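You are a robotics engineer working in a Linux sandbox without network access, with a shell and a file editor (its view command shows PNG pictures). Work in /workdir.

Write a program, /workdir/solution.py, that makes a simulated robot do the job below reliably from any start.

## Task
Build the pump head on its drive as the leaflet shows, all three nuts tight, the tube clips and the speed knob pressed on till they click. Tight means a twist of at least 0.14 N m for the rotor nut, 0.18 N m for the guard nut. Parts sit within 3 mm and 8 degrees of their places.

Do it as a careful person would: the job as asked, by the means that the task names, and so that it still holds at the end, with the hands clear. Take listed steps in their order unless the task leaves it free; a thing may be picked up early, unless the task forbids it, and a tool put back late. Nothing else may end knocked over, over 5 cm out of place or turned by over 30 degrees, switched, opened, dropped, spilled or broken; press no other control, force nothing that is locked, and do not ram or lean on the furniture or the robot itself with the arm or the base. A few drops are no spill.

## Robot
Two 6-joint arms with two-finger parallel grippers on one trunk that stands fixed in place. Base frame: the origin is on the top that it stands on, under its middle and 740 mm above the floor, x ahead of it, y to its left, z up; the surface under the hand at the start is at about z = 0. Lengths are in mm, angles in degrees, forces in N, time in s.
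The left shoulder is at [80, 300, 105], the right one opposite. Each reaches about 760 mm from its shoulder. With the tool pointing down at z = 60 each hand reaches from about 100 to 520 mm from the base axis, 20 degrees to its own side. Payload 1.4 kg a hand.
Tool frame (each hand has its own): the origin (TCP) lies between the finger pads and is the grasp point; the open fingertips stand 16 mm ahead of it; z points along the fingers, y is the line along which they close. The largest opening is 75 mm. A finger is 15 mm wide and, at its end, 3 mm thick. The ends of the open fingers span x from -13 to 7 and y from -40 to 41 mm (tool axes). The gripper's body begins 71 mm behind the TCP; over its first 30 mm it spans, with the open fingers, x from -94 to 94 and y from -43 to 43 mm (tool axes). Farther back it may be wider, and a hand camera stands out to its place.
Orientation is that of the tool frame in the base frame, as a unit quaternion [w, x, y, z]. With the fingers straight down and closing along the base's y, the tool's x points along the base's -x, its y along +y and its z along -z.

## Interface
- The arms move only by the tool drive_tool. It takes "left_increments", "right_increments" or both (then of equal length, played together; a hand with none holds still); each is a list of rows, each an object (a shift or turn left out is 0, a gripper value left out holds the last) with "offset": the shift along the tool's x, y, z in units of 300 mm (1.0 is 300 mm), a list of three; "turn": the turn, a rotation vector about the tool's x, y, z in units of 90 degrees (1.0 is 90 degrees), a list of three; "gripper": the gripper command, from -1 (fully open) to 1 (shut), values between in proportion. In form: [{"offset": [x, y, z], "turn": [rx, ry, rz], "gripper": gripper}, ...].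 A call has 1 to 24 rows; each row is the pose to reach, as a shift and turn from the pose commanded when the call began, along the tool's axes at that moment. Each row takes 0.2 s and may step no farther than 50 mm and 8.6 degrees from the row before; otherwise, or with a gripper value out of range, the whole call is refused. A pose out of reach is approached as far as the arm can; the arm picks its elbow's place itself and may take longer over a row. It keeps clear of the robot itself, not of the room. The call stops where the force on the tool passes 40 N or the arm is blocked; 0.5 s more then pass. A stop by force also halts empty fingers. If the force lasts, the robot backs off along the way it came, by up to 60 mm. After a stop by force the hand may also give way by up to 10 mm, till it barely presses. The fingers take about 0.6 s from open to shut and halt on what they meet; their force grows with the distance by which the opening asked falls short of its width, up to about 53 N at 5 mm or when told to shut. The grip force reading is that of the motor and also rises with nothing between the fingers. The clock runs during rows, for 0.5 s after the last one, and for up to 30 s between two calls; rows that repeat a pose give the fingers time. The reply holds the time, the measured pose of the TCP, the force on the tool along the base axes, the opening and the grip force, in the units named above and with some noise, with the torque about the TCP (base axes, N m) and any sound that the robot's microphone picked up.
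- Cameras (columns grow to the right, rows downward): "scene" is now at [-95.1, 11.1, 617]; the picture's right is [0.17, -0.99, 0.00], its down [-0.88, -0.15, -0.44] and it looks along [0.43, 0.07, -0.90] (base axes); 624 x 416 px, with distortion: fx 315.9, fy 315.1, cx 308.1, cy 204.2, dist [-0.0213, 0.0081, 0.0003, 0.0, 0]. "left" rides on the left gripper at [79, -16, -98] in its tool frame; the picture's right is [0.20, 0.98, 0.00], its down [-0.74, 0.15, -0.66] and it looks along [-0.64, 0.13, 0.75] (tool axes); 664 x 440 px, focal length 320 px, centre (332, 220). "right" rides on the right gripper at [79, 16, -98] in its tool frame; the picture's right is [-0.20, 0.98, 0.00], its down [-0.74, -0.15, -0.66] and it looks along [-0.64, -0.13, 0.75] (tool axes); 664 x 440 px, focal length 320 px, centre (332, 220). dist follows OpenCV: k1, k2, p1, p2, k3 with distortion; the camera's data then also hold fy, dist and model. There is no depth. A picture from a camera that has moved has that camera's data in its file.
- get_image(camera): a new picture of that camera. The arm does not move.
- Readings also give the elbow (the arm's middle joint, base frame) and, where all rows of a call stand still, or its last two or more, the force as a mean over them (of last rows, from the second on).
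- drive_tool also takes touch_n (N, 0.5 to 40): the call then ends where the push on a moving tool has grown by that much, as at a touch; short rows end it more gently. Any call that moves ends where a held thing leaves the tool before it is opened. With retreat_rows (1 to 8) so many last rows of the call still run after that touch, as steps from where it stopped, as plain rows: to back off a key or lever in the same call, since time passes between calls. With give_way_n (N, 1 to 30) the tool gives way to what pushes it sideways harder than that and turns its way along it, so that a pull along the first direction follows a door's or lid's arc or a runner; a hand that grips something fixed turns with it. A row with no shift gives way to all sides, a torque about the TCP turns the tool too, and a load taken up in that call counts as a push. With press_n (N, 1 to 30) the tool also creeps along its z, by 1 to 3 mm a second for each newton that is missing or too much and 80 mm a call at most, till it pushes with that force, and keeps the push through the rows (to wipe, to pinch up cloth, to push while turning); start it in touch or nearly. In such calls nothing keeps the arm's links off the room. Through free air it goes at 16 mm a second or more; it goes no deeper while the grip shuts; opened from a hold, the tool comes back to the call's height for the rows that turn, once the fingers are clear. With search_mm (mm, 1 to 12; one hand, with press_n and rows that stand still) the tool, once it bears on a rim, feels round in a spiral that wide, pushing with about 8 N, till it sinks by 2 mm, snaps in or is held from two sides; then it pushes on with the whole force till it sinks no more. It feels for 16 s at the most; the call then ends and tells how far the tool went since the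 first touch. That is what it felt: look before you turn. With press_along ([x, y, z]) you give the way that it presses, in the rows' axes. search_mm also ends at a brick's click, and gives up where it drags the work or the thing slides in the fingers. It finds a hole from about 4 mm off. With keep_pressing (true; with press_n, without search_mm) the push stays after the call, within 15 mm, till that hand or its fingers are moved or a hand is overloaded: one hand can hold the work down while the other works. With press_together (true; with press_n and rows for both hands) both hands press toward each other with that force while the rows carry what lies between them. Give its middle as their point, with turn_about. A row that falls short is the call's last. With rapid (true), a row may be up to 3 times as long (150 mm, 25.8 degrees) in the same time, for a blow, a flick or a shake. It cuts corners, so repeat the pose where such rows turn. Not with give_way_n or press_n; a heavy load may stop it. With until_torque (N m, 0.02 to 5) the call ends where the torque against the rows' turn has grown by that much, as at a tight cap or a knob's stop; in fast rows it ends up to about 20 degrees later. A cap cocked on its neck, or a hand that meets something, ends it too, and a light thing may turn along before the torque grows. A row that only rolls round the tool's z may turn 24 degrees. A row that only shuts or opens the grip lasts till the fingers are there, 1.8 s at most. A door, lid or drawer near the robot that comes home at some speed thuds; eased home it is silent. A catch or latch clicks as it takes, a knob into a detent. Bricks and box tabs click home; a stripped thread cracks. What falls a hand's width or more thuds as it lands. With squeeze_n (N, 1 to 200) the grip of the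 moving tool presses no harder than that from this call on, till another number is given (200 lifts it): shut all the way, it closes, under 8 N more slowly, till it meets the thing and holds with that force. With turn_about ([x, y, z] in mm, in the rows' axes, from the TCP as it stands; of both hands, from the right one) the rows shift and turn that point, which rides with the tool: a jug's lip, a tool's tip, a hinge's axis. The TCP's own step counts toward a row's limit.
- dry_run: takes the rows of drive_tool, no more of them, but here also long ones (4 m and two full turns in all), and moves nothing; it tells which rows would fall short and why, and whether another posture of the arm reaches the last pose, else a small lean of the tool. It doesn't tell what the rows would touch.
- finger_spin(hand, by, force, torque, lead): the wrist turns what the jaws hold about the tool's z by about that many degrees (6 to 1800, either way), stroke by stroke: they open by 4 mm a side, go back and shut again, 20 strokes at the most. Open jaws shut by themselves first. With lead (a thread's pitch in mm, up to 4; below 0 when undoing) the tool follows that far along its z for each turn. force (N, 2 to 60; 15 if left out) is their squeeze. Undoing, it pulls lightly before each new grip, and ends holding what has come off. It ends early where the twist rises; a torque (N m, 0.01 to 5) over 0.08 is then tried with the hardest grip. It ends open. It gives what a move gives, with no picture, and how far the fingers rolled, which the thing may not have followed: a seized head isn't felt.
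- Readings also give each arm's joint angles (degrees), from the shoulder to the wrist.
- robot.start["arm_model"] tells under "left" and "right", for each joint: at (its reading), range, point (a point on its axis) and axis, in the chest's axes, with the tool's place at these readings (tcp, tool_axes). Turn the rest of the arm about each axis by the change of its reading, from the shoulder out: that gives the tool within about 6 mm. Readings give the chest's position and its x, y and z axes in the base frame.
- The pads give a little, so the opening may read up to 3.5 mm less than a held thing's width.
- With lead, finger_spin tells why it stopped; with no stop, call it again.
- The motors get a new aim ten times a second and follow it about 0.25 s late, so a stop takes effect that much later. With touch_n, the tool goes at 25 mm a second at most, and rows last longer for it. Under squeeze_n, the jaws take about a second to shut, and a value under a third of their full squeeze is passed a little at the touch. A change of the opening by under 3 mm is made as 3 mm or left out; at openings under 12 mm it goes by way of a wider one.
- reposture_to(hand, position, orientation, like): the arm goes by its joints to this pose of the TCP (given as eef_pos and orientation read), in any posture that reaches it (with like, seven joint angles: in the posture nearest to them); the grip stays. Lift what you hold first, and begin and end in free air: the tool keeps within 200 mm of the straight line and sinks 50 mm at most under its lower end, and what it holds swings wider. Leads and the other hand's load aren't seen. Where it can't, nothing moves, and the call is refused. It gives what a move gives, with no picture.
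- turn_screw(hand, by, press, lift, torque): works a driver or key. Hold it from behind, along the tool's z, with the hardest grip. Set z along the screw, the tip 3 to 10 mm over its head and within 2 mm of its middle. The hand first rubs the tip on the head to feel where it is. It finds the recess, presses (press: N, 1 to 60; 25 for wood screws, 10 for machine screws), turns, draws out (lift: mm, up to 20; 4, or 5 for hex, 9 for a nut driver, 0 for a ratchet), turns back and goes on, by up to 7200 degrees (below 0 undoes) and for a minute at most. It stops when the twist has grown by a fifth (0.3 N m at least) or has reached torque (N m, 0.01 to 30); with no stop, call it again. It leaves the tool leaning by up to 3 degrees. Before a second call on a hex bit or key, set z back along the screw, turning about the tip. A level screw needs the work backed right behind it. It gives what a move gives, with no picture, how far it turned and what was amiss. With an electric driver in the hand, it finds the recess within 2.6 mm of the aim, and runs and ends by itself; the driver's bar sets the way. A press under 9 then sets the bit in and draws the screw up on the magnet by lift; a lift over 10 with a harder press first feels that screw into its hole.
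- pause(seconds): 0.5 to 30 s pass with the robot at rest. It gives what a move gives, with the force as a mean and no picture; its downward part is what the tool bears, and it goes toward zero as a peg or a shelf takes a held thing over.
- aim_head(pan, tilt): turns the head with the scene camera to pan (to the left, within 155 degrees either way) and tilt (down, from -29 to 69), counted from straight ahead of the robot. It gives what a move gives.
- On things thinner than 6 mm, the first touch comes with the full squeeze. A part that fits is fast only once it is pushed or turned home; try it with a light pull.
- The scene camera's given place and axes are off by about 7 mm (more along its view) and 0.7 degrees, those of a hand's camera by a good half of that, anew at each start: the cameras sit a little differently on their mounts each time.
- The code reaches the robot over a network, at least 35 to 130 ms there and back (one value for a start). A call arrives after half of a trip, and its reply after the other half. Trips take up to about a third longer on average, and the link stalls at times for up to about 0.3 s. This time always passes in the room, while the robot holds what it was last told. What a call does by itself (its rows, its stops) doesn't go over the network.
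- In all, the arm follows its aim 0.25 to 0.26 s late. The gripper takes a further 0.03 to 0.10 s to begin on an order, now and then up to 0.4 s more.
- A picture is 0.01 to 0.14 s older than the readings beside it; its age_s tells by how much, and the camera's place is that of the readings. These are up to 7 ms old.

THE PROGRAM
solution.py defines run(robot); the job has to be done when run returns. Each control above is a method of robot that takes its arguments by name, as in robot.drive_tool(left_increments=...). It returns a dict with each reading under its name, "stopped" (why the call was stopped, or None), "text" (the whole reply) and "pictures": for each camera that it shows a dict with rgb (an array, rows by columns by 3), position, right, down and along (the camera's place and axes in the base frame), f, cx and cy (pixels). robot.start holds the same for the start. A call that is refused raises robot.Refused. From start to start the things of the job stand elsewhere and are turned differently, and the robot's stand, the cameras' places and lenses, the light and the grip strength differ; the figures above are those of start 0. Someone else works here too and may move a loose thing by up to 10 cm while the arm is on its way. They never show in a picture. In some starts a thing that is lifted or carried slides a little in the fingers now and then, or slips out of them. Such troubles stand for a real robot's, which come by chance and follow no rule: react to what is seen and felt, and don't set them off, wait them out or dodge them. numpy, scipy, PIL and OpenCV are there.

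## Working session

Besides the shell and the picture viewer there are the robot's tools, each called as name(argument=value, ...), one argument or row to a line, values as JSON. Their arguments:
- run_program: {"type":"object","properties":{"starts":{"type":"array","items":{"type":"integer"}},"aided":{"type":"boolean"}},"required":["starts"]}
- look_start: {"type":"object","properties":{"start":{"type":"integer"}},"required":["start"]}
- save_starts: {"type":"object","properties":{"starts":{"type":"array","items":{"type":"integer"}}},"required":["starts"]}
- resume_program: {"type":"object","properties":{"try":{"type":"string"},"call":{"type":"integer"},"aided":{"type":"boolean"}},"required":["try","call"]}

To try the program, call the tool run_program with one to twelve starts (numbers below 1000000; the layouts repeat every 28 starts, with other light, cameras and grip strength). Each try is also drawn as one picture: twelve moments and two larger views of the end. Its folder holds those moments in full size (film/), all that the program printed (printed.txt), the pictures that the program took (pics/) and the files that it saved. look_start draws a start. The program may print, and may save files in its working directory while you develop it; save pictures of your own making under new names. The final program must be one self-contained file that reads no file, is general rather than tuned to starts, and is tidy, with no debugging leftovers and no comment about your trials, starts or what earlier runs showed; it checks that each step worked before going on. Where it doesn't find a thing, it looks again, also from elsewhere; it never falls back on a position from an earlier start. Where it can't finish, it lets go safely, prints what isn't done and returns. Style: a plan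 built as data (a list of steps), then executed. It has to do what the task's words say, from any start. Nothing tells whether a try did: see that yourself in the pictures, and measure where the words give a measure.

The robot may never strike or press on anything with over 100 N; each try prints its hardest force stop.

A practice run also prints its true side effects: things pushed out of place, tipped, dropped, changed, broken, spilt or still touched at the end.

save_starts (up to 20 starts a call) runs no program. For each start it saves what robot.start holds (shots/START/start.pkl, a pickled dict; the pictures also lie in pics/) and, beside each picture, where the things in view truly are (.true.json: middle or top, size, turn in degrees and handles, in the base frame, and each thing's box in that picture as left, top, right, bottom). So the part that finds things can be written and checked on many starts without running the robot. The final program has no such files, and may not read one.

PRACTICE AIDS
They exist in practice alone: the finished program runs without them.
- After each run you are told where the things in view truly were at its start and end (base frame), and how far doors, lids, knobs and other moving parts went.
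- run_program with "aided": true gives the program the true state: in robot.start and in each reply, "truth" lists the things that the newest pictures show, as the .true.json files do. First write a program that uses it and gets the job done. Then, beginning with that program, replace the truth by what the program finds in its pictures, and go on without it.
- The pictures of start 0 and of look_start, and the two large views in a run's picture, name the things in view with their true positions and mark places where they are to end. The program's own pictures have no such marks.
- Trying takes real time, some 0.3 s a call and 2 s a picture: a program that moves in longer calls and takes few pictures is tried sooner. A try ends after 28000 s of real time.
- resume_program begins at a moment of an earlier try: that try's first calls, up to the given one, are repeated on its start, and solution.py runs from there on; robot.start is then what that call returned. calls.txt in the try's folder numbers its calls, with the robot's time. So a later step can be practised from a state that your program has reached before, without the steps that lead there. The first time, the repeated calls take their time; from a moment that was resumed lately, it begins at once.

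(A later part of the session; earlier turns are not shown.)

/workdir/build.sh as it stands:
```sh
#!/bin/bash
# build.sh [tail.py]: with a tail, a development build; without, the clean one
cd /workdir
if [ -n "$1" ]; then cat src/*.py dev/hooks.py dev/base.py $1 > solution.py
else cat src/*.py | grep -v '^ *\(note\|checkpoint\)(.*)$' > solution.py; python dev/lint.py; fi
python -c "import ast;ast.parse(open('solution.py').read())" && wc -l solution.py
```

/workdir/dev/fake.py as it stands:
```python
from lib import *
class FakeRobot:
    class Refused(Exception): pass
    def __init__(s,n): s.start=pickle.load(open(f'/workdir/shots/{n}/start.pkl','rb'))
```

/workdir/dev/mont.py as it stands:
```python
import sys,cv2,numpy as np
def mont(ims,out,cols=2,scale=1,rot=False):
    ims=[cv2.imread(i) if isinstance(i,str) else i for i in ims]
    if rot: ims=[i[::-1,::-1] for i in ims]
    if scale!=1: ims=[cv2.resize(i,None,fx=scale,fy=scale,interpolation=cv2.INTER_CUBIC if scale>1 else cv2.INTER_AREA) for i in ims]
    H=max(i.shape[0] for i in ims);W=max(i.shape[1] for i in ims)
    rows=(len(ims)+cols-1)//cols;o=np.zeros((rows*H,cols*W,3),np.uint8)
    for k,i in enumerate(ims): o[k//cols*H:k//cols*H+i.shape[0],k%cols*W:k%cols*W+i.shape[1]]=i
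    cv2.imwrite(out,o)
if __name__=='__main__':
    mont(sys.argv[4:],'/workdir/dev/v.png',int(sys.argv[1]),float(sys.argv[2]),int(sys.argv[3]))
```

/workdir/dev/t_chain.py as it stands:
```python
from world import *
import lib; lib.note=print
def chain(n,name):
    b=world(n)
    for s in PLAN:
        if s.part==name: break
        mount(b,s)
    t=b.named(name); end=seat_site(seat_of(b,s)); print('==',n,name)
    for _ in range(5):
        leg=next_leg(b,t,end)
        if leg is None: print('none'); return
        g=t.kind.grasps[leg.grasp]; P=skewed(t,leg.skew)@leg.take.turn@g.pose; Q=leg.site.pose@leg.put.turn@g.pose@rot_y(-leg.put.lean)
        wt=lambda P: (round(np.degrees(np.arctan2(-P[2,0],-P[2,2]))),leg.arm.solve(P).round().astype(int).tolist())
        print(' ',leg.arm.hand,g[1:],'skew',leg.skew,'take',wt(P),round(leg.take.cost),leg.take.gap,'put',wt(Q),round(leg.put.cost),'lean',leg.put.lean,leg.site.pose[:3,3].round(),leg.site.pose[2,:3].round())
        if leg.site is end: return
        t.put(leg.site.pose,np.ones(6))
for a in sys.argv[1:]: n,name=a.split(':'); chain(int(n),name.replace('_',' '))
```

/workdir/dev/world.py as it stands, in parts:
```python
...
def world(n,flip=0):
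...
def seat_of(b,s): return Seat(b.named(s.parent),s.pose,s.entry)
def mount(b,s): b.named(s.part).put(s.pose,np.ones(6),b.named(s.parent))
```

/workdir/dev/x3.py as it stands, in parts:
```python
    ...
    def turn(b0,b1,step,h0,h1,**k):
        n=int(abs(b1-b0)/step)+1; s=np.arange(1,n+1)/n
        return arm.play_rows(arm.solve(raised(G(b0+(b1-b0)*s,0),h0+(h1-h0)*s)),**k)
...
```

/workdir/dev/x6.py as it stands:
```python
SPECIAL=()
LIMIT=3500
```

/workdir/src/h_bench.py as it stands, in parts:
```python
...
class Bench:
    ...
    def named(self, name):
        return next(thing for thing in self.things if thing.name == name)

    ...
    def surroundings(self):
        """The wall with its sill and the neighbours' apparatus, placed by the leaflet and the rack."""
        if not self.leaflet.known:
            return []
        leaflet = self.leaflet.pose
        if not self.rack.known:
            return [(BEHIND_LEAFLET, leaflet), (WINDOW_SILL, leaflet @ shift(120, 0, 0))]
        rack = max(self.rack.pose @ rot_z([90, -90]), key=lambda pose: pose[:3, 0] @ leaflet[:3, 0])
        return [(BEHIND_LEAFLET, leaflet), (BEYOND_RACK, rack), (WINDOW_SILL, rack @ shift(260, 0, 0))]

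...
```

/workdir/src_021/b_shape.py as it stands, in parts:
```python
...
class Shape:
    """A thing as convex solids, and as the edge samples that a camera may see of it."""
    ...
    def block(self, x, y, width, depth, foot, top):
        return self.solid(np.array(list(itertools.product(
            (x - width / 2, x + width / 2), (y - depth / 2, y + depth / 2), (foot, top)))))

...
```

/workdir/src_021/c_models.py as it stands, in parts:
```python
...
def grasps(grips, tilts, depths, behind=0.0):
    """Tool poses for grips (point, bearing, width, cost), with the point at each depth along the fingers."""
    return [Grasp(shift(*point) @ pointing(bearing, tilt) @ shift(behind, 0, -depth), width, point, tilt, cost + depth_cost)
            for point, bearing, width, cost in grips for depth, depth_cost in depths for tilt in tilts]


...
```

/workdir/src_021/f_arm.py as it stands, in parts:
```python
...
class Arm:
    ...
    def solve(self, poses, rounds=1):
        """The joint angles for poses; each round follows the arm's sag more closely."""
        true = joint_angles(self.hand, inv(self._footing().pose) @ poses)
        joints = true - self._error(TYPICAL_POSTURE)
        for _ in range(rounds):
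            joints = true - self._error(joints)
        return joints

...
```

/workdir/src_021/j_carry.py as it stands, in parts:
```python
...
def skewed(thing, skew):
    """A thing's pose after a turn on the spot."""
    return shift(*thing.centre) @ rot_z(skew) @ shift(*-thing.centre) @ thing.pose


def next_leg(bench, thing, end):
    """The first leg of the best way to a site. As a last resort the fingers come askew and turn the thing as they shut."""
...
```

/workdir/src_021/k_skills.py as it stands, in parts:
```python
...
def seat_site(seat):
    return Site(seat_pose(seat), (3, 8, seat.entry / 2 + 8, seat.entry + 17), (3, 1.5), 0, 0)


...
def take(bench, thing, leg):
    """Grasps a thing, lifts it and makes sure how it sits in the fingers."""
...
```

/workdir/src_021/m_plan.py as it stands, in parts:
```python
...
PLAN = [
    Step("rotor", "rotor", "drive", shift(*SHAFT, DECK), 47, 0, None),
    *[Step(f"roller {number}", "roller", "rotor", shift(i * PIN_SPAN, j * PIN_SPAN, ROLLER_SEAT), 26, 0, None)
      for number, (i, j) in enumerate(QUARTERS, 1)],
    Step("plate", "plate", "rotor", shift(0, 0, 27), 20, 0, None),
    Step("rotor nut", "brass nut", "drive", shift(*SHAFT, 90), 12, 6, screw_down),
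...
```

```bash
cd /workdir && ./build.sh dev/x6.py && cd dev && cat lib.py | head -30; timeout 550 python t_chain.py 7:blue_clip 10:track 12:track 13:red_clip 17:blue_clip 21:blue_clip 18:blue_clip 17:track 2>&1 | cut -c1-230
```

```text
2824 solution.py
import glob,sys,pickle,json,time,os
sys.path.insert(0,'/workdir/dev')
for _f in sorted(glob.glob('/workdir/src/*.py')): exec(compile(open(_f).read(),_f,'exec'))
from mont import mont
np.set_printoptions(precision=2,suppress=True,linewidth=170)
NONE=np.zeros((0,FACES,4))
def draw(p,items,size=420,pad=14,flip=True):
    """items: (shape,pose,blockers)"""
    U=[p.outline(*it).pixels for it in items]; uv=np.concatenate(U)
    if not len(uv): uv=np.array([[0,0],p.size])
    lo=np.maximum(uv.min(0)-pad,0).astype(int);hi=np.minimum(uv.max(0)+pad,p.size).astype(int); s=size/(hi-lo).max()
    im=cv2.resize((255*(p.rgb[lo[1]:hi[1],lo[0]:hi[0],::-1]/255)**.8).astype('u1'),None,fx=s,fy=s,interpolation=cv2.INTER_CUBIC)
    for u,c in zip(U,itertools.cycle([(0,255,0),(255,0,255),(0,255,255),(255,255,0)])):
        for q in (u-lo+.5)*s-.5: cv2.circle(im,tuple((q*16).astype(int)),12,c,-1,cv2.LINE_AA,4)
    return np.ascontiguousarray(im[::-1,::-1] if flip else im)
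def label(im,t): cv2.putText(im,t,(3,16),0,.5,(0,0,255),2); return im
class _R:
    class Refused(Exception): pass
    def __init__(s,n=1): s.start=pickle.load(open(f'/workdir/shots/{n}/start.pkl','rb'))
def _hooks():
    s=open('/workdir/dev/hooks.py').read(); exec(s[s.index('def snapshot'):s.index('_tm=')],globals())
_hooks()
def load(run,k):
    """bench, arm, picture, truth as they were when picture k of a run was taken"""
    cam,rgb,G,f,m,dist,snap,truth=pickle.load(open(glob.glob(f'/workdir/runs/{run}*/k{k:03d}.pkl')[0],'rb'))
    p=Picture(dict(rgb=rgb,f=f[0],fy=f[1],cx=m[0],cy=m[1],dist=dist,right=G[:3,0],down=G[:3,1],along=G[:3,2],position=G[:3,3]))
    b=Bench(_R(),PARTS); restore(b,snap); arm=None
    if cam!='scene': arm=[a for a in b.arms if a.hand==cam][0]; arm.joints=joint_angles(cam,G@inv(arm.given_mount))
    return b,arm,p,truth
== 7 blue clip
cost 143.0
  right (20, (0, 0, 20), -45, 8) skew -20 take (45, [3, 57, -39, -59, 23, 25]) 28 9.0 put (35, [8, -7, 47, -56, -32, -64]) 3 lean -10 [ 334. -346.    8.] [0. 1. 0.]
cost 47.0
  right (20, (0, 0, 20), 60, 4) skew 0 take (-30, [22, -2, 53, -56, -30, 99]) 8 7 put (60, [63, -12, 53, -99, -25, -15]) 10 lean 0 [285.  -3.  56.] [0. 0. 1.]
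== 10 track
cost 57.0
  left (12.8, array([15.49, 42.57, 37.  ]), 30, 1.6666666666666667) skew 0 take (30, [6, 46, -29, -39, 22, 44]) 2 7 put (30, [-4, -10, 45, -43, -29, -74]) 2 lean 0 [241. 229.   0.] [0. 0. 1.]
cost 27.0
  left (34.8, array([-55.7,   0. ,  37. ]), 20, 0) skew 0 take (20, [-13, -34, 58, -40, 14, 42]) 1 7 put (20, [-28, 13, 7, -39, 9, 26]) 1 lean 0 [393.  78.  55.] [0. 0. 1.]
== 12 track
cost 28.0
  left (34.8, array([-55.7,   0. ,  37. ]), 20, 0) skew 0 take (20, [8, 41, -21, -40, -6, -17]) 1 7 put (20, [-33, 11, 10, -37, 12, 36]) 2 lean 0 [371.  60.  55.] [0. 0. 1.]
== 13 red clip
cost 100.0
  right (30, (0, 0, 15), -140, 9) skew 0 take (40, [-5, 27, 11, -79, 5, 6]) 6 7 put (-30, [30, -16, 64, -49, 30, -89]) 7 lean 20 [ 116. -118.   10.] [-1.  0.  0.]
cost 47.0
  left (16, (0, 0, 20), 70, 2.5) skew 0 take (-20, [-66, 31, 5, -39, -20, 96]) 6 7 put (70, [-30, 21, 23, -102, -52, -27]) 14 lean 0 [407. -49.  56.] [0. 0. 1.]
== 17 blue clip
cost 93.0
  right (30, (0, 0, 15), 40, 9) skew 0 take (40, [13, 34, 0, -76, 0, 0]) 6 7 put (30, [50, -14, 54, -70, 5, 8]) 3 lean -10 [212. -80.   8.] [0. 1. 0.]
cost 47.0
  right (20, (0, 0, 20), 65, 4) skew 0 take (-25, [30, 20, 24, -32, 22, -57]) 6 7 put (65, [73, 32, 1, -78, -54, -39]) 12 lean 0 [335. 154.  56.] [0. 0. 1.]
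== 21 blue clip
cost 175.0
  right (20, (0, 0, 20), -45, 8) skew 0 take (45, [7, 39, -6, -75, 20, 21]) 51 3 put (35, [71, 4, 37, -54, -33, -67]) 3 lean -10 [243. -36.   8.] [0. 1. 0.]
cost 86.0
  left (20, (0, 0, 20), -40, 8) skew 0 take (50, [-81, 19, 23, -54, 50, 76]) 10 7 put (-40, [46, 2, 53, -42, -38, 70]) 10 lean 0 [276. 315.  -0.] [0. 0. 1.]
cost 26.0
  left (20, (0, 0, 20), 10, 0) skew 0 take (10, [1, -8, 44, -41, -9, -60]) 0 7 put (10, [-32, 35, -24, -22, 3, 15]) 1 lean 0 [419.  74.  56.] [0. 0. 1.]
== 18 blue clip
cost 93.0
  right (30, (0, 0, 15), 40, 9) skew 0 take (40, [10, 26, 12, -76, -17, -22]) 6 7 put (30, [73, 30, 1, -39, 29, 75]) 3 lean -10 [122.  98.   8.] [0. 1. 0.]
cost 47.0
  left (20, (0, 0, 20), 60, 4) skew 0 take (-30, [-29, -16, 64, -48, -30, 89]) 8 7 put (60, [-66, -10, 47, -73, 52, 48]) 10 lean 0 [294.  75.  56.] [0. 0. 1.]
== 17 track
cost 28.0
  left (34.8, array([-55.7,   0. ,  37. ]), 20, 0) skew 0 take (20, [15, 31, -5, -39, 15, 49]) 1 7 put (20, [-19, 8, 13, -40, 10, 28]) 2 lean 0 [401. 139.  55.] [0. 0. 1.]
```

```bash
cd /workdir/dev && cat > t_nosill.py <<'E'
from world import *
import lib,world as wd
for dx in (0,10,20,500):
    lib.WINDOW_SILL=Shape().block(70+dx,0,140,2400,145,210)
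    b=world(21); 
    for s in PLAN:
        if s.part=='blue clip': break
        mount(b,s)
    lib.note=lambda *a:print(dx,*a,end=' ')
    t=b.named('blue clip'); end=seat_site(seat_of(b,s)); leg=next_leg(b,t,end); g=t.kind.grasps[leg.grasp]
    P=skewed(t,leg.skew)@leg.take.turn@g.pose
    print(g[1:],leg.skew,round(leg.take.cost),leg.take.gap,leg.arm.solve(P).round())
E
timeout 500 python t_nosill.py; grep -n "blue clip\|cost\| leg" ../runs/022_start357/notes.txt | sed -n 1,200p | grep -A8 -m1 "SETBACK" | cut -c1-200; grep -n " leg\|SETBACK" ../runs/022_start357/notes.txt | cut -c1-200 | tail -22
```

```text
0 cost 175.0 (20, (0, 0, 20), -45, 8) 0 51 3 [  7.  39.  -6. -75.  20.  21.]
10 cost 130.0 (20, (0, 0, 20), -45, 8) 0 6 7 [  7.  39.  -6. -75.  20.  21.]
20 cost 130.0 (20, (0, 0, 20), -45, 8) 0 6 7 [  7.  39.  -6. -75.  20.  21.]
500 cost 130.0 (20, (0, 0, 20), -45, 8) 0 6 7 [  7.  39.  -6. -75.  20.  21.]
28:[40 t69 p13] leg left (5, (18.0, 18.0, 28), 0, 15) 0 7 0 [129. 111.   0.]
36:[63 t102 p16] leg left (50, (0, 0, np.float64(4.128713154835047)), 10, 1.5) 0 7 0 [362.27 118.64  55.  ]
68:[105 t163 p25] leg right (22, (0, 0, 10), 20, 1.5) 0 7 0 [340.36 106.45  63.  ]
112:[152 t232 p37] leg left (22, (0, 0, 10), 25, 4) 0 7 0 [350.11 141.05  63.16]
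141:[190 t291 p45] leg left (22, (0, 0, 10), 30, 1.5) 0 7 0 [374.9   96.39  63.19]
175:[233 t358 p54] leg right (22, (0, 0, 10), -55, 8) 0 7 30 [321.  -33.   -0.4]
184:[252 t401 p57] leg left (22, (0, 0, 10), 10, 1.5) 0 7 0 [385.7  129.83  63.18]
225:[293 t460 p69] leg left (50, (0, 0, np.float64(4.128713154835047)), 10, 1.5) 0 7 0 [362.52 119.31  82.47]
246:[320 t496 p75] leg left (26.6, (0, 0, 10), 10, 1.5) 0 7 0 [362.79 119.23  90.  ]
318:[420 t671 p95] leg left (12.8, array([15.49, 42.57, 37.  ]), 10, 1.6666666666666667) 0 7 0 [362.83 119.12  55.  ]
341:[458 t723 p101] leg right (20, (0, 0, 20), -50, 8) 0 7 -10 [242.9  -33.     7.65]
350:[480 t764 p105] leg left (20, (0, 0, 20), -40, 8) 0 7 0 [267.  315.   -0.2]
357:[504 t810 p108] leg left (20, (0, 0, 20), 10, 0) 0 7 0 [415.64  77.4   56.3 ]
390:[557 t881 p118] leg right (30, (0, 0, 15), 155, 9) 0 7 -20 [242.9  -33.     9.75]
399:[580 t937 p122] leg right (16, (0, 0, 20), 60, 5) 0 7 0 [429.74 127.57  56.3 ]
462:[667 t1060 p142] leg left (56, (0, 0, 4), 15, 0.0) 0 7 0 [362.79 119.39  92.  ]
482:[702 t1107 p149] leg left (26.6, (0, 0, 10), 10, 1.5) 0 7 0 [345.24  57.6   99.98]
569:[839 t1328 p170] leg right (26.6, (0, 0, 10), 40, 4) 0 7 0 [380.23 181.14 100.01]
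662:[970 t1548 p191] leg right (26, (0, 0, 11), 10, 1.5) 0 7 0 [141. -96.   0.]
669:[994 t1580 p194] leg left (26, (0, 0, 11), 5, 0) 0 7 0 [441.62 213.68  55.02]
```

```bash
cd /workdir && sed -i 's/leaflet @ shift(120, 0, 0)/leaflet @ shift(145, 0, 0)/; s/rack @ shift(260, 0, 0)/rack @ shift(275, 0, 0)/' src/h_bench.py && grep -n "SILL" src/h_bench.py && cd dev && cat t_hit.py && grep -n "force\|met some\|SETBACK" ../runs/022_start357/notes.txt | head -5 | cut -c1-200; cat ../runs/022_start357/printed.txt | cut -c1-200
```

```text
19:WINDOW_SILL = Shape().block(70, 0, 140, 2400, 145, 210)
52:            return [(BEHIND_LEAFLET, leaflet), (WINDOW_SILL, leaflet @ shift(145, 0, 0))]
54:        return [(BEHIND_LEAFLET, leaflet), (BEYOND_RACK, rack), (WINDOW_SILL, rack @ shift(275, 0, 0))]
from lib import *
import lib; lib.note=lambda *a:None
run,call,k=sys.argv[1],int(sys.argv[2]),int(sys.argv[3])
L=pickle.load(open(glob.glob(f'/workdir/runs/{run}*/log.pkl')[0],'rb')); n,a,r=L[call-1]
b,arm,p,T=load(run,k); h=[x for x in a if 'incr' in x][0].split('_')[0]; arm=[x for x in b.arms if x.hand==h][0]
b.link.readings=r; j=joint_angles(h,arm.read_pose()); print(j,arm.frames(j)[6].round(2),r[h+'_force'],r[h+'_wrist_torque'],r[h+'_elbow'])
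print('leaflet',b.leaflet.pose.round(2),'rack',b.rack.pose[:3,3])
for name,balls in zip(('hand','upper','fore','wrist'),arm.balls(j,OPEN)):
    for (shape,pose) in b.bodies():
        s=Space(arm,[(shape,pose)],None); s.bodies=s.bodies[:1]; c=s.clearance(balls[:,None]+(0,0,0,0)); 
        if c.min()<30: i=c.argmin(); print(name,[t.name for t in b.things if t.shape is shape],c.min().round(),balls[i].round())
336:[455 t721 p100] REPLY drive_tool {'stopped': 'stopped in row 20 (right hand): the force on the tool passed its limit at 40 N (the readings are from after the stop); the commanded pose is now the m
rotor: done
roller 1: done
roller 2: done
roller 3: done
roller 4: done
plate: done
rotor nut: done
track: done
blue clip: done
red clip: done
guard: done
guard nut 1: done
guard nut 2: done
knob: done
The pump head is built.
```

```bash
cd /workdir && cat src/c_models.py
```

```text
# ---------------------------------------------------------------- the things, each in its own frame, foot at z = 0

QUARTERS = list(itertools.product((-1, 1), repeat=2))
DECK = 55.0
SHAFT, SHAFT_TOP, SQUARE_TOP = (-27.5, 10.0), 102.0, 79.0
POST_SPAN, POST_TOP = 64.2, 113.0
STUB, STUB_TOP = (84.8, -40.1), 68.0
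SOCKET_SPAN, SOCKET_Y, SOCKET_TOP = 26.05, -52.2, 65.3
PIN_SPAN, PIN_TOP = 18.0, 34.0
ROLLER_SEAT = 8.0
ROTOR_BASE, HUB_TOP, PLATE_HEIGHT, TRACK_HEIGHT, GUARD_HEIGHT, PEG_LENGTH = 7.0, 26.0, 8.0, 37.0, 8.0, 9.2
BOARD_TOP, GUARD_REST = 14.0, 10.0


def drive_shape():
    shape, bevel = Shape(2.0), 3.5
    x, y, z = 112.5 - bevel, 70 - bevel, DECK - bevel
    shape.block(0, 0, 2 * x + bevel, 2 * y + bevel, 0, z + bevel / 2).block(0, 0, 2 * x, 2 * y, 0, DECK)
    for side in (1, -1):
        shape.rounding((-x, side * y, z), (x, side * y, z), bevel, (0, side, 1), 47)
        shape.rounding((side * x, -y, z), (side * x, y, z), bevel, (side, 0, 1), 47)
        post, socket = (SHAFT[0] + side * POST_SPAN, SHAFT[1]), (SHAFT[0] + side * SOCKET_SPAN, SOCKET_Y)
        shape.rod(*post, 2.85, DECK, POST_TOP).circle(*post, POST_TOP, 2.3, 0.3)
        shape.box(*socket, 21.6, 17.5, DECK, SOCKET_TOP, foot_weight=1).rectangle(*socket, SOCKET_TOP, 10.5, 6.45)
    for i, j in QUARTERS:
        shape.rounding((i * x, j * y, bevel), (i * x, j * y, z), bevel, (i, j, 0), 47)
    shape.box(*SHAFT, 7.6, 7.6, DECK, SQUARE_TOP, 0.5, 0.3)
    shape.rod(*SHAFT, 2.85, SQUARE_TOP, SHAFT_TOP).circle(*SHAFT, SHAFT_TOP, 2.3, 0.3)
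    shape.rod(*STUB, 2.9, DECK, STUB_TOP).circle(*STUB, STUB_TOP, 2.3, 0.3).circle(*STUB, DECK, 2.9, 0.3)
    return shape.rectangle(84.7, 30.1, DECK, 40, 20)


def rotor_shape():
    shape = Shape().box(0, 0, 50, 50, 0, ROTOR_BASE).box(0, 0, 13.5, 13.5, ROTOR_BASE, HUB_TOP)
    for i, j in QUARTERS:
        pin = (i * PIN_SPAN, j * PIN_SPAN)
        shape.rod(*pin, 2.48, ROTOR_BASE, PIN_TOP).circle(*pin, PIN_TOP, 2.0, 0.3)
    return shape.rectangle(0, 0, HUB_TOP, 9.1, 9.1)


def plate_shape():
    shape = Shape().box(0, 0, 50, 50, 0.3, PLATE_HEIGHT - 0.3, foot_weight=1).circle(0, 0, PLATE_HEIGHT - 0.3, 3.4, 0.5)
    for i, j in QUARTERS:
        shape.circle(i * PIN_SPAN, j * PIN_SPAN, PLATE_HEIGHT - 0.3, 2.85, 0.5)
    return shape


def roller_shape():
    shape = Shape(1.2).rod(0, 0, 11, 0.4, 17.6)
    for z in (0.4, 17.6):
        shape.circle(0, 0, z, 11).circle(0, 0, z, 2.7)
    return shape


def nut_shape():
    shape = Shape(1.2).rod(0, 0, 13.3, 5.8, 16).rod(0, 0, 7.9, 0.6, 5.8).column(0, 0, 7, 0, 0.6).bored(16, True)
    shape.circle(0, 0, 0.6, 7.8, 0.8).circle(0, 0, 0, 3.8, 0.5)
    return shape.circle(0, 0, 16, 13.3).circle(0, 0, 5.8, 13.3).circle(0, 0, 16, 3.35)


def knob_shape():
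    shape = Shape(1.2).rod(0, 0, 12.65, 0, 17.5).column(0, 0, 11.5, 0, 19.3).bored(19.3, False)
    return shape.circle(0, 0, 19.3, 11.5).circle(0, 0, 17.5, 12.65, 0.6).circle(0, 0, 0, 12.65).circle(0, 0, 0, 3.2)


def clip_shape():
    width, depth, slot, floor, top = 19.5, 15.3, 6.2, 15.6, 29.6
    shape = Shape(1.2).box(0, 0, 9.6, 5.4, 0.2, PEG_LENGTH, foot_weight=1).block(0, 0, width, depth, PEG_LENGTH, floor)
    shape.rectangle(0, 0, PEG_LENGTH, width, depth)
    for side in (1, -1):
        prong = (side * (width + slot) / 4, 0, (width - slot) / 2, depth)
        shape.block(*prong, floor, top).rectangle(*prong[:2], top, *prong[2:])
        shape.line((-slot / 2, side * depth / 2, floor), (slot / 2, side * depth / 2, floor))
    for i, j in QUARTERS:
        shape.line((i * width / 2, j * depth / 2, PEG_LENGTH), (i * width / 2, j * depth / 2, top))
        shape.line((i * slot / 2, j * depth / 2, floor), (i * slot / 2, j * depth / 2, top))
    return shape


def track_shape():
    shape, arc, inner, outer, top = Shape(2.0), (-39.7, 219.7), 39.9, 51.0, TRACK_HEIGHT - 0.2
    angles = np.linspace(*arc, 19)
    for i in range(18):
        shape.solid(np.concatenate([circle_points(0, 0, z, radius, angles[i:i + 2])
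                                    for z in (0, top) for radius in (inner + 0.3, outer)]))
    for radius in (inner, outer):
        shape.circle(0, 0, top, radius, 1, arc).circle(0, 0, 0.2, radius, 0.6, arc)
    shape.rounding((0, 0, 0), (0, 0, top), outer, (0, 1, 0), 130)
    for end in arc:
        face = [circle_points(0, 0, z, radius, end) for z, radius in ((0, inner), (top, inner), (top, outer), (0, outer))]
        for i in range(4):
            shape.line(face[i - 1], face[i])
    for side, middle in ((1, 0), (-1, 180)):
        x = side * POST_SPAN
        shape.rod(x, 0, 8.9, 0, top).block(side * 54, 0, 10, 10, 0, top).circle(x, 0, top, 3.6)
        shape.circle(x, 0, top, 8.9, 1, (middle - 145, middle + 145)).circle(x, 0, 0.2, 8.9, 0.6)
    return shape


def guard_shape():
    shape, top = Shape(2.0), GUARD_HEIGHT
    for side in (1, -1):
        shape.block(side * 47.6, 0, 60.8, 56, 0, top).block(0, side * 22.6, 40, 10.8, 0, top)
        shape.circle(side * POST_SPAN, 0, top, 3.4, 0.6)
    for i, j in QUARTERS:
        shape.line((i * 78, j * 28, 0), (i * 78, j * 28, top), 0.5)
    return shape.rectangle(0, 0, top, 156, 56).rectangle(0, 0, 0, 156, 56, 0.7).circle(0, 0, top, 17.1)


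def leaflet_shape():
    face = np.array([(0, -210, 12), (0, 210, 12), (138, 210, 273), (138, -210, 273)], float)
    shape = Shape(6.0).solid(np.concatenate([face, face * (1, 1, 0)]))
    for i in range(4):
        shape.line(face[i - 1], face[i])
    return shape


def board_shape():
    shape = Shape(3.0).box(0, 0, 136, 184, 0, BOARD_TOP)
    for x, y in itertools.product((-46, 0, 46), (-69, -23, 23, 69)):
        shape.column(x, y, 2.5, BOARD_TOP, BOARD_TOP + 7)
    return shape


def rack_shape():
    shape = Shape(3.0).box(0, 0, 46, 196, 0, 30).block(0, 0, 19, 171, 30, 80)
    for y in range(-76, 77, 38):
        shape.circle(0, y, 79, 7.5, 0.5).circle(0, y, 30, 8.5, 0.5)
    return shape


Grasp = namedtuple("Grasp", "pose width point tilt cost")
Rest = namedtuple("Rest", "turn period tipping cost")
Kind = namedtuple("Kind", "shape turns grasps rests squeeze colour")
ROUND = rot_z(np.arange(0, 360, 15))


def grasps(grips, tilts, depths, behind=0.0):
    """Tool poses for grips (point, bearing, width, cost), with the point at each depth along the fingers."""
    return [Grasp(shift(*point) @ pointing(bearing, tilt) @ shift(behind, 0, -depth), width, point, tilt, cost + depth_cost)
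            for point, bearing, width, cost in grips for depth, depth_cost in depths for tilt in tilts]


def flat_grasps(width):
    """Tool poses across a thin slab, with the fingertips' lowest corner just over its foot."""
    return [grasp for tilt in range(-30, 51, 5) for over, cost in ((1.6, 0), (3.0, 1.5))
            for grasp in grasps([((0, 0, over + 6.5 * abs(np.sin(np.radians(tilt)))), 0, width, cost)], [tilt], [(14.5, 0)])]


def resting(shape, turn):
    """The pose of a turned shape that stands on z = 0 with its centre over the origin."""
    centre = apply(turn, shape.centre)
    return shift(-centre[0], -centre[1], -apply(turn, shape.corners)[:, 2].min()) @ turn


def part_kinds():
    steep, around = range(-30, 61, 5), range(-180, 180, 5)
    quarters, halves = rot_z([0, 90, 180, 270]), rot_z([0, 180])
    small = ((6, 0), (9, 1.5), (12, 4), (15, 8), (18.5, 20))
    upright, overturned, on_side = Rest(np.eye(4), 0, 30, 0), Rest(rot_y(180), 0, 30, 0), Rest(rot_y(90), 360, 20, 4)
    across_wall = [(turn, 45.3, 12.8, abs(turn) / 12) for turn in (0, -20, 20, -40, 40)] + [(turn, 55.7, 34.8, 0) for turn in (-90, 90)]
    wall = [(circle_points(0, 0, TRACK_HEIGHT, radius, 90 + turn), turn + back, width, cost)
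            for turn, radius, width, cost in across_wall for back in (0, 180)]
    on_pin = [((PIN_SPAN, PIN_SPAN, 28), bearing, 5, 15) for bearing in range(0, 360, 30)]
    clip_grips = [((0, 0, 20), 90, 20, 0), ((0, 0, 20), 0, 16, 1)]
    end_on = [grasp._replace(pose=shift(0, 0, 15) @ rot_x(90) @ grasp.pose, point=(0, 0, 15))
              for grasp in grasps([((0, 0, 0), back, 30, 5) for back in (0, 180)], around, small[1:4])]
    nut = (ROUND, grasps([((0, 0, 10), 0, 26.6, 0)], around, small),
           [upright._replace(tipping=20), overturned, on_side._replace(tipping=10), Rest(rot_y(43), 360, 0, None),
            Rest(rot_y(65), 360, 0, None)], 20)
    return {
        "rotor": Kind(rotor_shape(), quarters, flat_grasps(50) + grasps(on_pin, steep[::2], small[:1]),
                      [Rest(np.eye(4), 90, 0, 0)], 35, "metal"),
        "plate": Kind(plate_shape(), quarters, flat_grasps(50),
                      [Rest(np.eye(4), 90, 0, 0)], 30, "black"),
        "track": Kind(track_shape(), rot_z([0]), grasps(wall, range(0, 41, 10), ((-2, 0),), 5.6),
                      [Rest(np.eye(4), 360, 0, 0)], 45, "teal"),
        "guard": Kind(guard_shape(), halves, grasps([((x, 0, 4), 0, 56, abs(x) / 4) for x in (0, -15, 15)], steep,
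                                                    ((7, 0), (10, 1), (13, 3))), [Rest(np.eye(4), 180, 0, 0)], 40, "orange"),
        "roller": Kind(roller_shape(), np.concatenate([ROUND, ROUND @ shift(0, 0, 18) @ rot_y(180)]),
                       grasps([((0, 0, 10), 0, 22, 0)], around, small), [upright, on_side._replace(period=180)], 20, "white"),
        "brass nut": Kind(nut_shape(), *nut, "brass"),
        "black nut": Kind(nut_shape(), *nut, "black"),
        "knob": Kind(knob_shape(), ROUND, grasps([((0, 0, 11), 0, 26, 0)], around, small),
                     [upright, overturned, on_side], 25, "black"),
        **{f"{colour} clip": Kind(clip_shape(), halves, grasps(clip_grips, around, small[:4]) + end_on,
                                  [Rest(rot_x(90), 360, 20, 0), Rest(rot_y(90), 360, 20, 2), Rest(rot_x(180), 180, 0, None),
                                   Rest(np.eye(4), 180, 0, 8)], 25, colour) for colour in ("blue", "red")},
    }


KINDS = part_kinds()
KINDS.update({name: Kind(shape, None, [], [Rest(np.eye(4), period, 0, 0)], 0, colour) for name, shape, period, colour in (
    ("drive", drive_shape(), 360, "cream"), ("leaflet", leaflet_shape(), 360, "paper"),
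    ("board", board_shape(), 180, "slate"), ("rack", rack_shape(), 180, "steel"))})

GUARD_STAND = Shape().block(0, 0, 90, 12, -GUARD_REST, 0).block(-45, 0, 14, 62, -GUARD_REST, 0).block(45, 0, 14, 62, -GUARD_REST, 0)
FINGER_EDGES = (((-42.0, 1.55, -27.5), (-6.1, -0.4, 12.45)), ((-6.1, -0.4, 12.45), (6.4, -0.54, 12.9)),
                ((6.5, 2.5, 14.2), (6.3, 7.2, -10.9)), ((6.4, 7.9, -14.0), (6.4, 20.8, -44.4)))
FINGER_PIECES = (((-6.5, -0.5, 13), (6.5, -0.5, 13), (-6.5, 2.5, 14), (6.5, 2.5, 14),
                  (-29, 1, -13), (6.5, 1, -13), (-29, 7.5, -13), (6.5, 7.5, -13)),
                 ((-29, 1, -13), (6.5, 1, -13), (-29, 7.5, -13), (6.5, 7.5, -13),
                  (-66, 3, -54), (6.5, 3, -54), (-66, 25, -54), (6.5, 25, -54)))


@lru_cache(maxsize=64)
def gripper_shape(opening):
    """What the hand's own camera sees of it, in the tool's frame."""
    shape = Shape().block(-44, 0, 104, 150, -90, -52)
    for side in (1, -1):
        for piece in FINGER_PIECES:
            shape.solid((np.array(piece) + (0, opening / 2, 0)) * (1, side, 1))
        for edge in FINGER_EDGES:
            shape.line(*(np.array(edge) + (0, opening / 2, 0)) * (1, side, 1))
    return shape


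def finger_balls():
    """Balls (x, y, z, radius) that fill the finger on the +y side when the hand is shut."""
    balls = []
    for z in (13.5, 10.5, 7, 3, -1.5, -6.5, -12, -19, -27, -36, -46):
        inner, outer = np.interp(z, (-54, 13), (3, -0.5)), np.interp(z, (-54, -13, 14), (25, 7.5, 2.5))
        radius = (outer - inner) / 2
        far = np.interp(z - radius / 2, (-55, -33, 14), (-96, -49, -6.5))
        count = int((6.5 - far) / (2 * radius + 1)) + 1
        balls += [(x, inner + radius, z, radius) for x in np.linspace(far + radius, 6.8 - radius, count)]
    return np.array(balls)


FINGER_BALLS = finger_balls()
PALM_BALLS = np.array([(x, y, -70, 19) for x in (-80, -56, -32, -8) for y in (-30, 0, 30)]
                      + [(-44, 0, z, 36) for z in (-105, -135, -165)] + [(-85, 0, -100, 20)])
CAMERA_BALLS = np.array([(87, -18, -108, 19), (60, -15, -119, 8), (40, -12, -120, 8), (20, -9, -121, 8)])
LINK_BALLS = {1: np.array([(0, 0, z, 48) for z in (20, 70, 120, 170, 220, 264)]),
              2: np.array([(x, 0, 60, 40) for x in (40, 90, 140, 190, 245)]),
              3: np.array([(0, 0, -35, 40), (60, 0, -72, 38)])}


def hand_balls(hand, opening):
    fingers = FINGER_BALLS + (0, opening / 2, 0, 0)
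    return np.concatenate([fingers, fingers * (1, -1, 1, 1), PALM_BALLS, CAMERA_BALLS * (1, SIDE[hand], 1, 1)])
```

```bash
cd /workdir/dev && python t_hit.py 022_start357 455 100 | cut -c1-200; python t_hit.py 022_start357 456 100 | tail -5| cut -c1-200; grep -n -B2 -A12 "thud" ../runs/022_start353/notes.txt | cut -c1-190 | head -70
```

```text
[ -0.55  30.13 -21.42 -57.53  36.63  41.82] [[  -0.15   -0.81    0.57  613.76]
 [  -0.59    0.54    0.6  -225.98]
 [  -0.79   -0.25   -0.56  171.81]
 [   0.      0.      0.      1.  ]] [2.3, -0.4, 1.1] [0.02, 0.01, -0.02] [212.0, -301.1, 333.0]
leaflet [[  1.     0.01   0.   502.42]
 [ -0.01   1.     0.    84.78]
 [ -0.    -0.     1.     0.02]
 [  0.     0.     0.     1.  ]] rack [ 382.21 -364.87    0.  ]
hand [] 1.0 [ 653. -235.  179.    2.]
650-[870 t1371 p194] down 0 [ 0.57 -0.28 -1.35  0.06 -0.63 -0.29] [-0.3, 0.5, 1.0]
651-[871 t1374 p194] down 2 [ 0.16 -0.22 -2.2   0.28 -0.72 -0.34] [0.2, 0.8, 1.9]
652:[872 t1377 p194] REPLY drive_tool {'heard': 'thud'}
653-[872 t1377 p194] down 4 [-0.71 -0.01 -7.42  0.17 -0.24 -0.7 ] [-0.3, -0.5, -1.4]
654-[875 t1382 p194] sink 3 [-0.79  0.16  5.58  0.17 -0.24 -0.7 ] [-0.8, 0.0, 1.3]
655-[878 t1384 p195]    see r guard nut 2 True 0.81 1.0 [ 0.3 -1.1 -0.2 -0.1  0.  -0.1]
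656-[878 t1384 p195] misfit guard nut 2 [0.07 5.86 0.  ]
657-[878 t1384 p195] sweep left 20 40.0 -100.0 10.0
658-[887 t1397 p196]    see l drive True 0.85 0.19 [ 0.1 -0.2  0.1 -0.   0.  -0. ]
659-[887 t1397 p196]    see l guard nut 2 True 0.77 1.0 [-0.   0.2 -0.3  0.1  0.4  0. ]
660-[890 t1402 p196] closed in [ 0.62 -0.11  0.77  0.05 -0.    0.22] [0.6, -0.5, 1.2]
661-[893 t1408 p196] stroke 139 [0.04, 0.04, 0.04] [-1.3, 1.0, -0.7] 25.7
662-[895 t1408 p197]    see l drive True 0.72 0.18 [ 0.3  0.4 -0.6  0.  -0.  -0.1]
663-[895 t1408 p197]    see l guard nut 2 True 0.69 1.0 [-0.2 -0.2 -0.8  0.1  0.   0. ]
664-[895 t1408 p197] height 5.12Traceback (most recent call last):
  File "/workdir/dev/t_hit.py", line 6, in <module>
    b.link.readings=r; j=joint_angles(h,arm.read_pose()); print(j,arm.frames(j)[6].round(2),r[h+'_force'],r[h+'_wrist_torque'],r[h+'_elbow'])
                                        ~~~~~~~~~~~~~^^
  File "/workdir/src/f_arm.py", line 81, in read_pose
    w, x, y, z = self.reading("orientation")
                 ~~~~~~~~~~~~^^^^^^^^^^^^^^^
  File "/workdir/src/f_arm.py", line 78, in reading
    return self.link.readings[f"{self.hand}_{name}"]
           ~~~~~~~~~~~~~~~~~~^^^^^^^^^^^^^^^^^^^^^^^
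KeyError: 'right_orientation'
```

```bash
cd /workdir/dev && cat t_log.py; cat hooks.py | head -70; sed -n 630,654p ../runs/022_start353/notes.txt | cut -c1-170
```

```text
from lib import *
run,a,b_=sys.argv[1],int(sys.argv[2]),int(sys.argv[3])
L=pickle.load(open(glob.glob(f'/workdir/runs/{run}*/log.pkl')[0],'rb'))
def rp(r,h):
    w,x,y,z=r[h+'_orientation']; return frame(Rotation.from_quat([x,y,z,w]).as_matrix(),r[h+'_eef_pos'])
for i in range(a-1,b_):
    n,k,r=L[i]; hs=[x.split('_')[0] for x in k if 'incr' in x]
    if n=='drive_tool':
        h=hs[0]; print(i+1,round(r['time']),h[0],len(k[h+'_increments']),np.round(r[h+'_eef_pos']),joint_angles(h,rp(r,h)).round(),'o',r[h+'_opening'],'F',np.round(r[h+'_force']),(r['stopped'] or '')[:60],[v[-70:] for kk,v in r.items() if 'out of reach' in kk] or '')
    elif n=='dry_run': print(i+1,'dry',hs[0][0],r['text'][:150] if 'short' in r['text'] else '')
    else: print(i+1,n,k)
# development hooks, exec'd after the program's source
import pickle,time,os,sys,traceback
sys.path.insert(0,'/workdir/dev')
from mont import mont
np.set_printoptions(precision=2,suppress=True,linewidth=200)
DEV=type('D',(),dict(n=0,t=0,pic=0,truth=[],items=[],log=[],cur=None,bench=None,calls=0))
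def note(*a):
    with open('notes.txt','a') as f: print(f'[{DEV.calls} t{DEV.t:.0f} p{DEV.pic}]',*a,file=f)
_call=Link.call
def call(self,name,**k):
    r=_call(self,name,**k); DEV.calls+=1
    if 'time' in r: DEV.t=r['time']
    if DEV.t>LIMIT: raise KeyboardInterrupt('dev time limit')
    if r.get('truth'): DEV.truth=r['truth']
    DEV.log.append((name,k,{a:b for a,b in r.items() if a!='pictures'}))
    odd={a:b for a,b in r.items() if not any(a.endswith(e) for e in ('eef_pos','orientation','force','torque','opening','angles','elbow','z of','text','time','pictures','truth','tilt','chest position','chest axes','so far')) and b}
    if odd and name!='dry_run': note('REPLY',name,odd)
    return r
Link.call=call
def flush():
    p=DEV.cur
    if p is None: return
    im=cv2.resize((255*(p.rgb[:,:,::-1]/255)**.8).astype('u1'),None,fx=2,fy=2,interpolation=cv2.INTER_CUBIC)
    for uv,c in zip(DEV.items,itertools.cycle([(0,255,0),(255,0,255),(0,255,255),(255,255,0)])):
        for q in uv*2+.5: cv2.circle(im,tuple((q*16).astype(int)),11,c,-1,cv2.LINE_AA,4)
    cv2.imwrite(f'o{DEV.pic:03d}.jpg',im if p.size[0]==624 else im[::-1,::-1],[1,88]); DEV.items=[]; DEV.cur=None
_pic=Link.picture
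def picture(self,camera):
    flush(); p=_pic(self,camera); DEV.pic+=1; DEV.cur=p
    if DEV.bench is not None: pickle.dump((camera,p.rgb.astype('u1'),p.given_pose,p.focal,p.middle,p.distortion,snapshot(DEV.bench),DEV.truth),open(f'k{DEV.pic:03d}.pkl','wb')) if os.environ.get('KEEP','1')=='1' else 0
    return p
Link.picture=picture
def snapshot(b):
    f=b.filter; u=f.used; ref=lambda p: None if p is None else (p.hand if isinstance(p,Arm) else b.things.index(p))
    return dict(mean=f.mean[:u].copy(),cov=f.cov[:u,:u].astype('f8'),readings={k:v for k,v in b.link.readings.items() if k not in('pictures','truth')},stand=b.stand,
      arms=[{**{k:getattr(a,k) for k in('given_mount','command','lag','joints','barred','taken_at')},'held':ref(a.held),'grasp':a.grasp and tuple(a.grasp)} for a in b.arms],
      things=[(ref(t.parent),{k:v for k,v in vars(t).items() if k not in('filter','name','kind','shape','parent','block','shunned','chances','sightings')}) for t in b.things])
def restore(b,s):
    u=len(s['mean']); b.filter.mean[:u]=s['mean']; b.filter.cov[:u,:u]=s['cov']; b.stand=s['stand']
    de=lambda p: None if p is None else ([a for a in b.arms if a.hand==p][0] if isinstance(p,str) else b.things[p])
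    for t,(p,d) in zip(b.things,s['things']): vars(t).update(d); t.parent=de(p)
    for a,d in zip(b.arms,s['arms']): vars(a).update(d); a.held=de(d['held']); a.grasp=d['grasp'] and Grasp(*d['grasp'])
    b.link.readings={**b.link.readings,**s['readings']}
_tm=Filter.take_match
def take_match(self,relation,match,floor):
    c=getattr(DEV,'centre',np.zeros(3)); DEV.last=(match,to_twist(shift(*-c)@inv(relation().pose)@match.pose@shift(*c))); _tm(self,relation,match,floor)
Filter.take_match=take_match
def show(bench,shot,thing):
    if thing.known: DEV.items.append(shot.picture.outline(thing.shape,inv(shot.camera().pose)@thing.pose,bench.blockers(shot,thing.shape,thing.pose,[thing])).pixels)
_see=Bench.see
def see(self,shot,thing,*a,**k):
    DEV.last=None; DEV.centre=thing.shape.centre; r=_see(self,shot,thing,*a,**k)
    if r is not None: show(self,shot,thing); note('   see',shot.arm.hand[0] if shot.arm else 'h',thing.name,r,*((round(DEV.last[0].quality,2),round(DEV.last[0].share,2),DEV.last[1].round(1)) if DEV.last else ()))
    return r
Bench.see=see
_st=Bench.see_twice
def st(self,shots,thing):
    a=thing.within_parent().pose@shift(*thing.shape.centre); r=_st(self,shots,thing); show(self,shots[1],thing); note('   moved',to_twist(inv(a)@thing.within_parent().pose@shift(*thing.shape.centre)).round(1)); return r
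Bench.see_twice=st
_id=Bench.identify; _bg=Bench.best_guess; _lc=TopView.shows_colour
def bg(self,*a): r=_bg(self,*a); DEV.q=getattr(DEV,'q',[])+[r[0] and (a[1].name,round(float(r[0].quality),2),round(float(r[0].weakest),2),round(float(r[0].share),2),a[0].picture.hole_agreement(a[1].shape,r[0].pose))]; DEV.col=None; return r
def lc(self,*a): DEV.col=_lc(self,*a); return DEV.col
Bench.best_guess=bg; TopView.shows_colour=lc
def identify(self,shot,thing,*a,**k):
    DEV.q=[]; r=_id(self,shot,thing,*a,**k); show(self,shot,thing); note('   identify',thing.name,r,DEV.q,DEV.col,*((thing.centre.round(1),'tilt',angle_between(thing.pose[:3,2],UP).round()) if thing.known else ())); return r
Bench.identify=identify
_se=Bench.search
def search(self,shot):
    m=[t for t in self.things if not t.known]; r=_se(self,shot)
    for t in m: show(self,shot,t)
[841 t1329 p186]    identify guard nut 2 True [('knob', 0.67, 0.62, 1.0, 1), ('guard nut 2', 0.8, 0.74, 1.0, 1)] True [ 403.5 -260.1    7.9] tilt 1.0
[841 t1329 p186] cost 34.0
[841 t1329 p186] leg right (26.6, (0, 0, 10), 30, 1.5) 0 7 0 [411.62  77.38  99.99]
[848 t1340 p187]    see r guard nut 2 True 0.81 0.73 [-0.9  0.7 -0.4  0.9 -0.4  0. ]
[849 t1342 p187] closed in [-0.67 -0.88  0.51  0.31 -0.06 -0.02] [0.1, 0.1, -0.4]
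[852 t1345 p188]    see r guard nut 2 True 0.71 0.72 [-0.2 -0.2  0.5  0.2 -0.7  0. ]
[860 t1357 p190]    see r drive True 0.91 0.19 [ 0.9  0.8 -0.   0.1 -0.1 -0.1]
[860 t1357 p190]    see l drive True 0.67 0.21 [-0.4  0.6 -0.2  0.1  0.1 -0. ]
[860 t1357 p190]    twice guard nut 2 [0.67 0.65 0.66 0.65 0.66]
[860 t1357 p190]    moved [-0.4  0.   0.2  0.1  0.6 -0. ]
[866 t1365 p192]    see r drive True 0.88 0.19 [ 0.6  0.7 -0.4  0.  -0.1 -0.1]
[866 t1365 p192]    see l drive True 0.67 0.22 [-0.1  0.1  0.   0.   0.  -0.1]
[866 t1365 p192]    twice guard nut 2 [0.65 0.61 0.62 0.61 0.62]
[866 t1365 p192]    moved [ 0.  -0.   0.   0.1  0.4 -0. ]
[866 t1365 p192] miss [-0.87 -0.5  -0.32  0.04  0.42  0.09]
[869 t1368 p194]    see r drive True 0.9 0.19 [-0.   0.1  0.   0.  -0.  -0. ]
[869 t1368 p194]    see l drive True 0.68 0.21 [-0.1  0.1  0.   0.   0.  -0. ]
[869 t1368 p194]    twice guard nut 2 [0.65 0.6  0.62 0.6  0.62]
[869 t1368 p194]    moved [ 0.  -0.   0.   0.   0.2 -0. ]
[869 t1368 p194] miss [-0.26 -0.2  -0.17  0.07  0.17  0.14]
[870 t1371 p194] down 0 [ 0.57 -0.28 -1.35  0.06 -0.63 -0.29] [-0.3, 0.5, 1.0]
[871 t1374 p194] down 2 [ 0.16 -0.22 -2.2   0.28 -0.72 -0.34] [0.2, 0.8, 1.9]
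[872 t1377 p194] REPLY drive_tool {'heard': 'thud'}
[872 t1377 p194] down 4 [-0.71 -0.01 -7.42  0.17 -0.24 -0.7 ] [-0.3, -0.5, -1.4]
[875 t1382 p194] sink 3 [-0.79  0.16  5.58  0.17 -0.24 -0.7 ] [-0.8, 0.0, 1.3]
```

```bash
cd /workdir && grep -h "SETBACK" runs/02[02]*/notes.txt | sed 's/^\[[^]]*\] //' | sort | uniq -c | sort -rn; cat runs/021*/printed.txt | grep -v "done$\|built" | sed 's/^[^:]*: //' | sort | uniq -c | sort -rn; grep -H "out of reach" runs/02[02]*/notes.txt | cut -c1-420
```

```text
      6 SETBACK the robot's own body is in the arm's way 
      4 SETBACK the arm fell short of a pose 
      3 SETBACK the rotor nut has slipped out of the fingers 
      3 SETBACK the guard nut 2 was not found 
      3 SETBACK the guard nut 2 has slipped out of the fingers 
      2 SETBACK the track has slipped out of the fingers 
      2 SETBACK the rotor has moved 
      2 SETBACK the roller 2 has slipped out of the fingers 
      2 SETBACK the plate has slipped out of the fingers 
      2 SETBACK the guard nut 2 is nowhere to be seen 
      2 SETBACK the drive has moved 
      2 SETBACK the blue clip has slipped out of the fingers 
      1 SETBACK the rotor has slipped out of the fingers 
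      1 SETBACK the roller 4 sits too badly in the fingers to reach its seat 
      1 SETBACK the roller 4 has moved 
      1 SETBACK the roller 3 has slipped out of the fingers 
      1 SETBACK the red clip has slipped out of the fingers 
      1 SETBACK the red clip has moved 
      1 SETBACK the fingers have not closed on the roller 4 
      1 SETBACK the fingers came down on something near the roller 4 
      2 the red clip has slipped out of the fingers
      1 the track has slipped out of the fingers
      1 the rotor has moved
      1 the fingers have not closed on the roller 4
      1 the drive has moved
      1 the blue clip has slipped out of the fingers
runs/020_start326/notes.txt:[271 t411 p71] REPLY drive_tool {'left hand out of reach, approached as far as the arm can': "row 2 (row 2: the arm would meet the robot's body; short by 11.0 mm and 1.0 degrees)"}
runs/022_start349/notes.txt:[464 t730 p104] REPLY drive_tool {'right hand out of reach, approached as far as the arm can': "row 2 (row 2: the arm would meet the robot's body; short by 17.0 mm and 1.0 degrees)"}
runs/022_start350/notes.txt:[610 t940 p133] REPLY drive_tool {'right hand out of reach, approached as far as the arm can': 'row 4 (row 4: the arm would meet the other arm; short by 3.0 mm and 0.0 degrees)'}
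runs/022_start350/notes.txt:[1108 t1690 p220] REPLY drive_tool {'right hand out of reach, approached as far as the arm can': 'row 2 (row 2: the arm would meet the other arm; short by 6.0 mm and 2.0 degrees)'}
runs/022_start350/notes.txt:[1109 t1690 p220] REPLY drive_tool {'left hand out of reach, approached as far as the arm can': 'row 1 (row 1: the arm would meet the other arm; short by 10.0 mm and 0.0 degrees)'}
```

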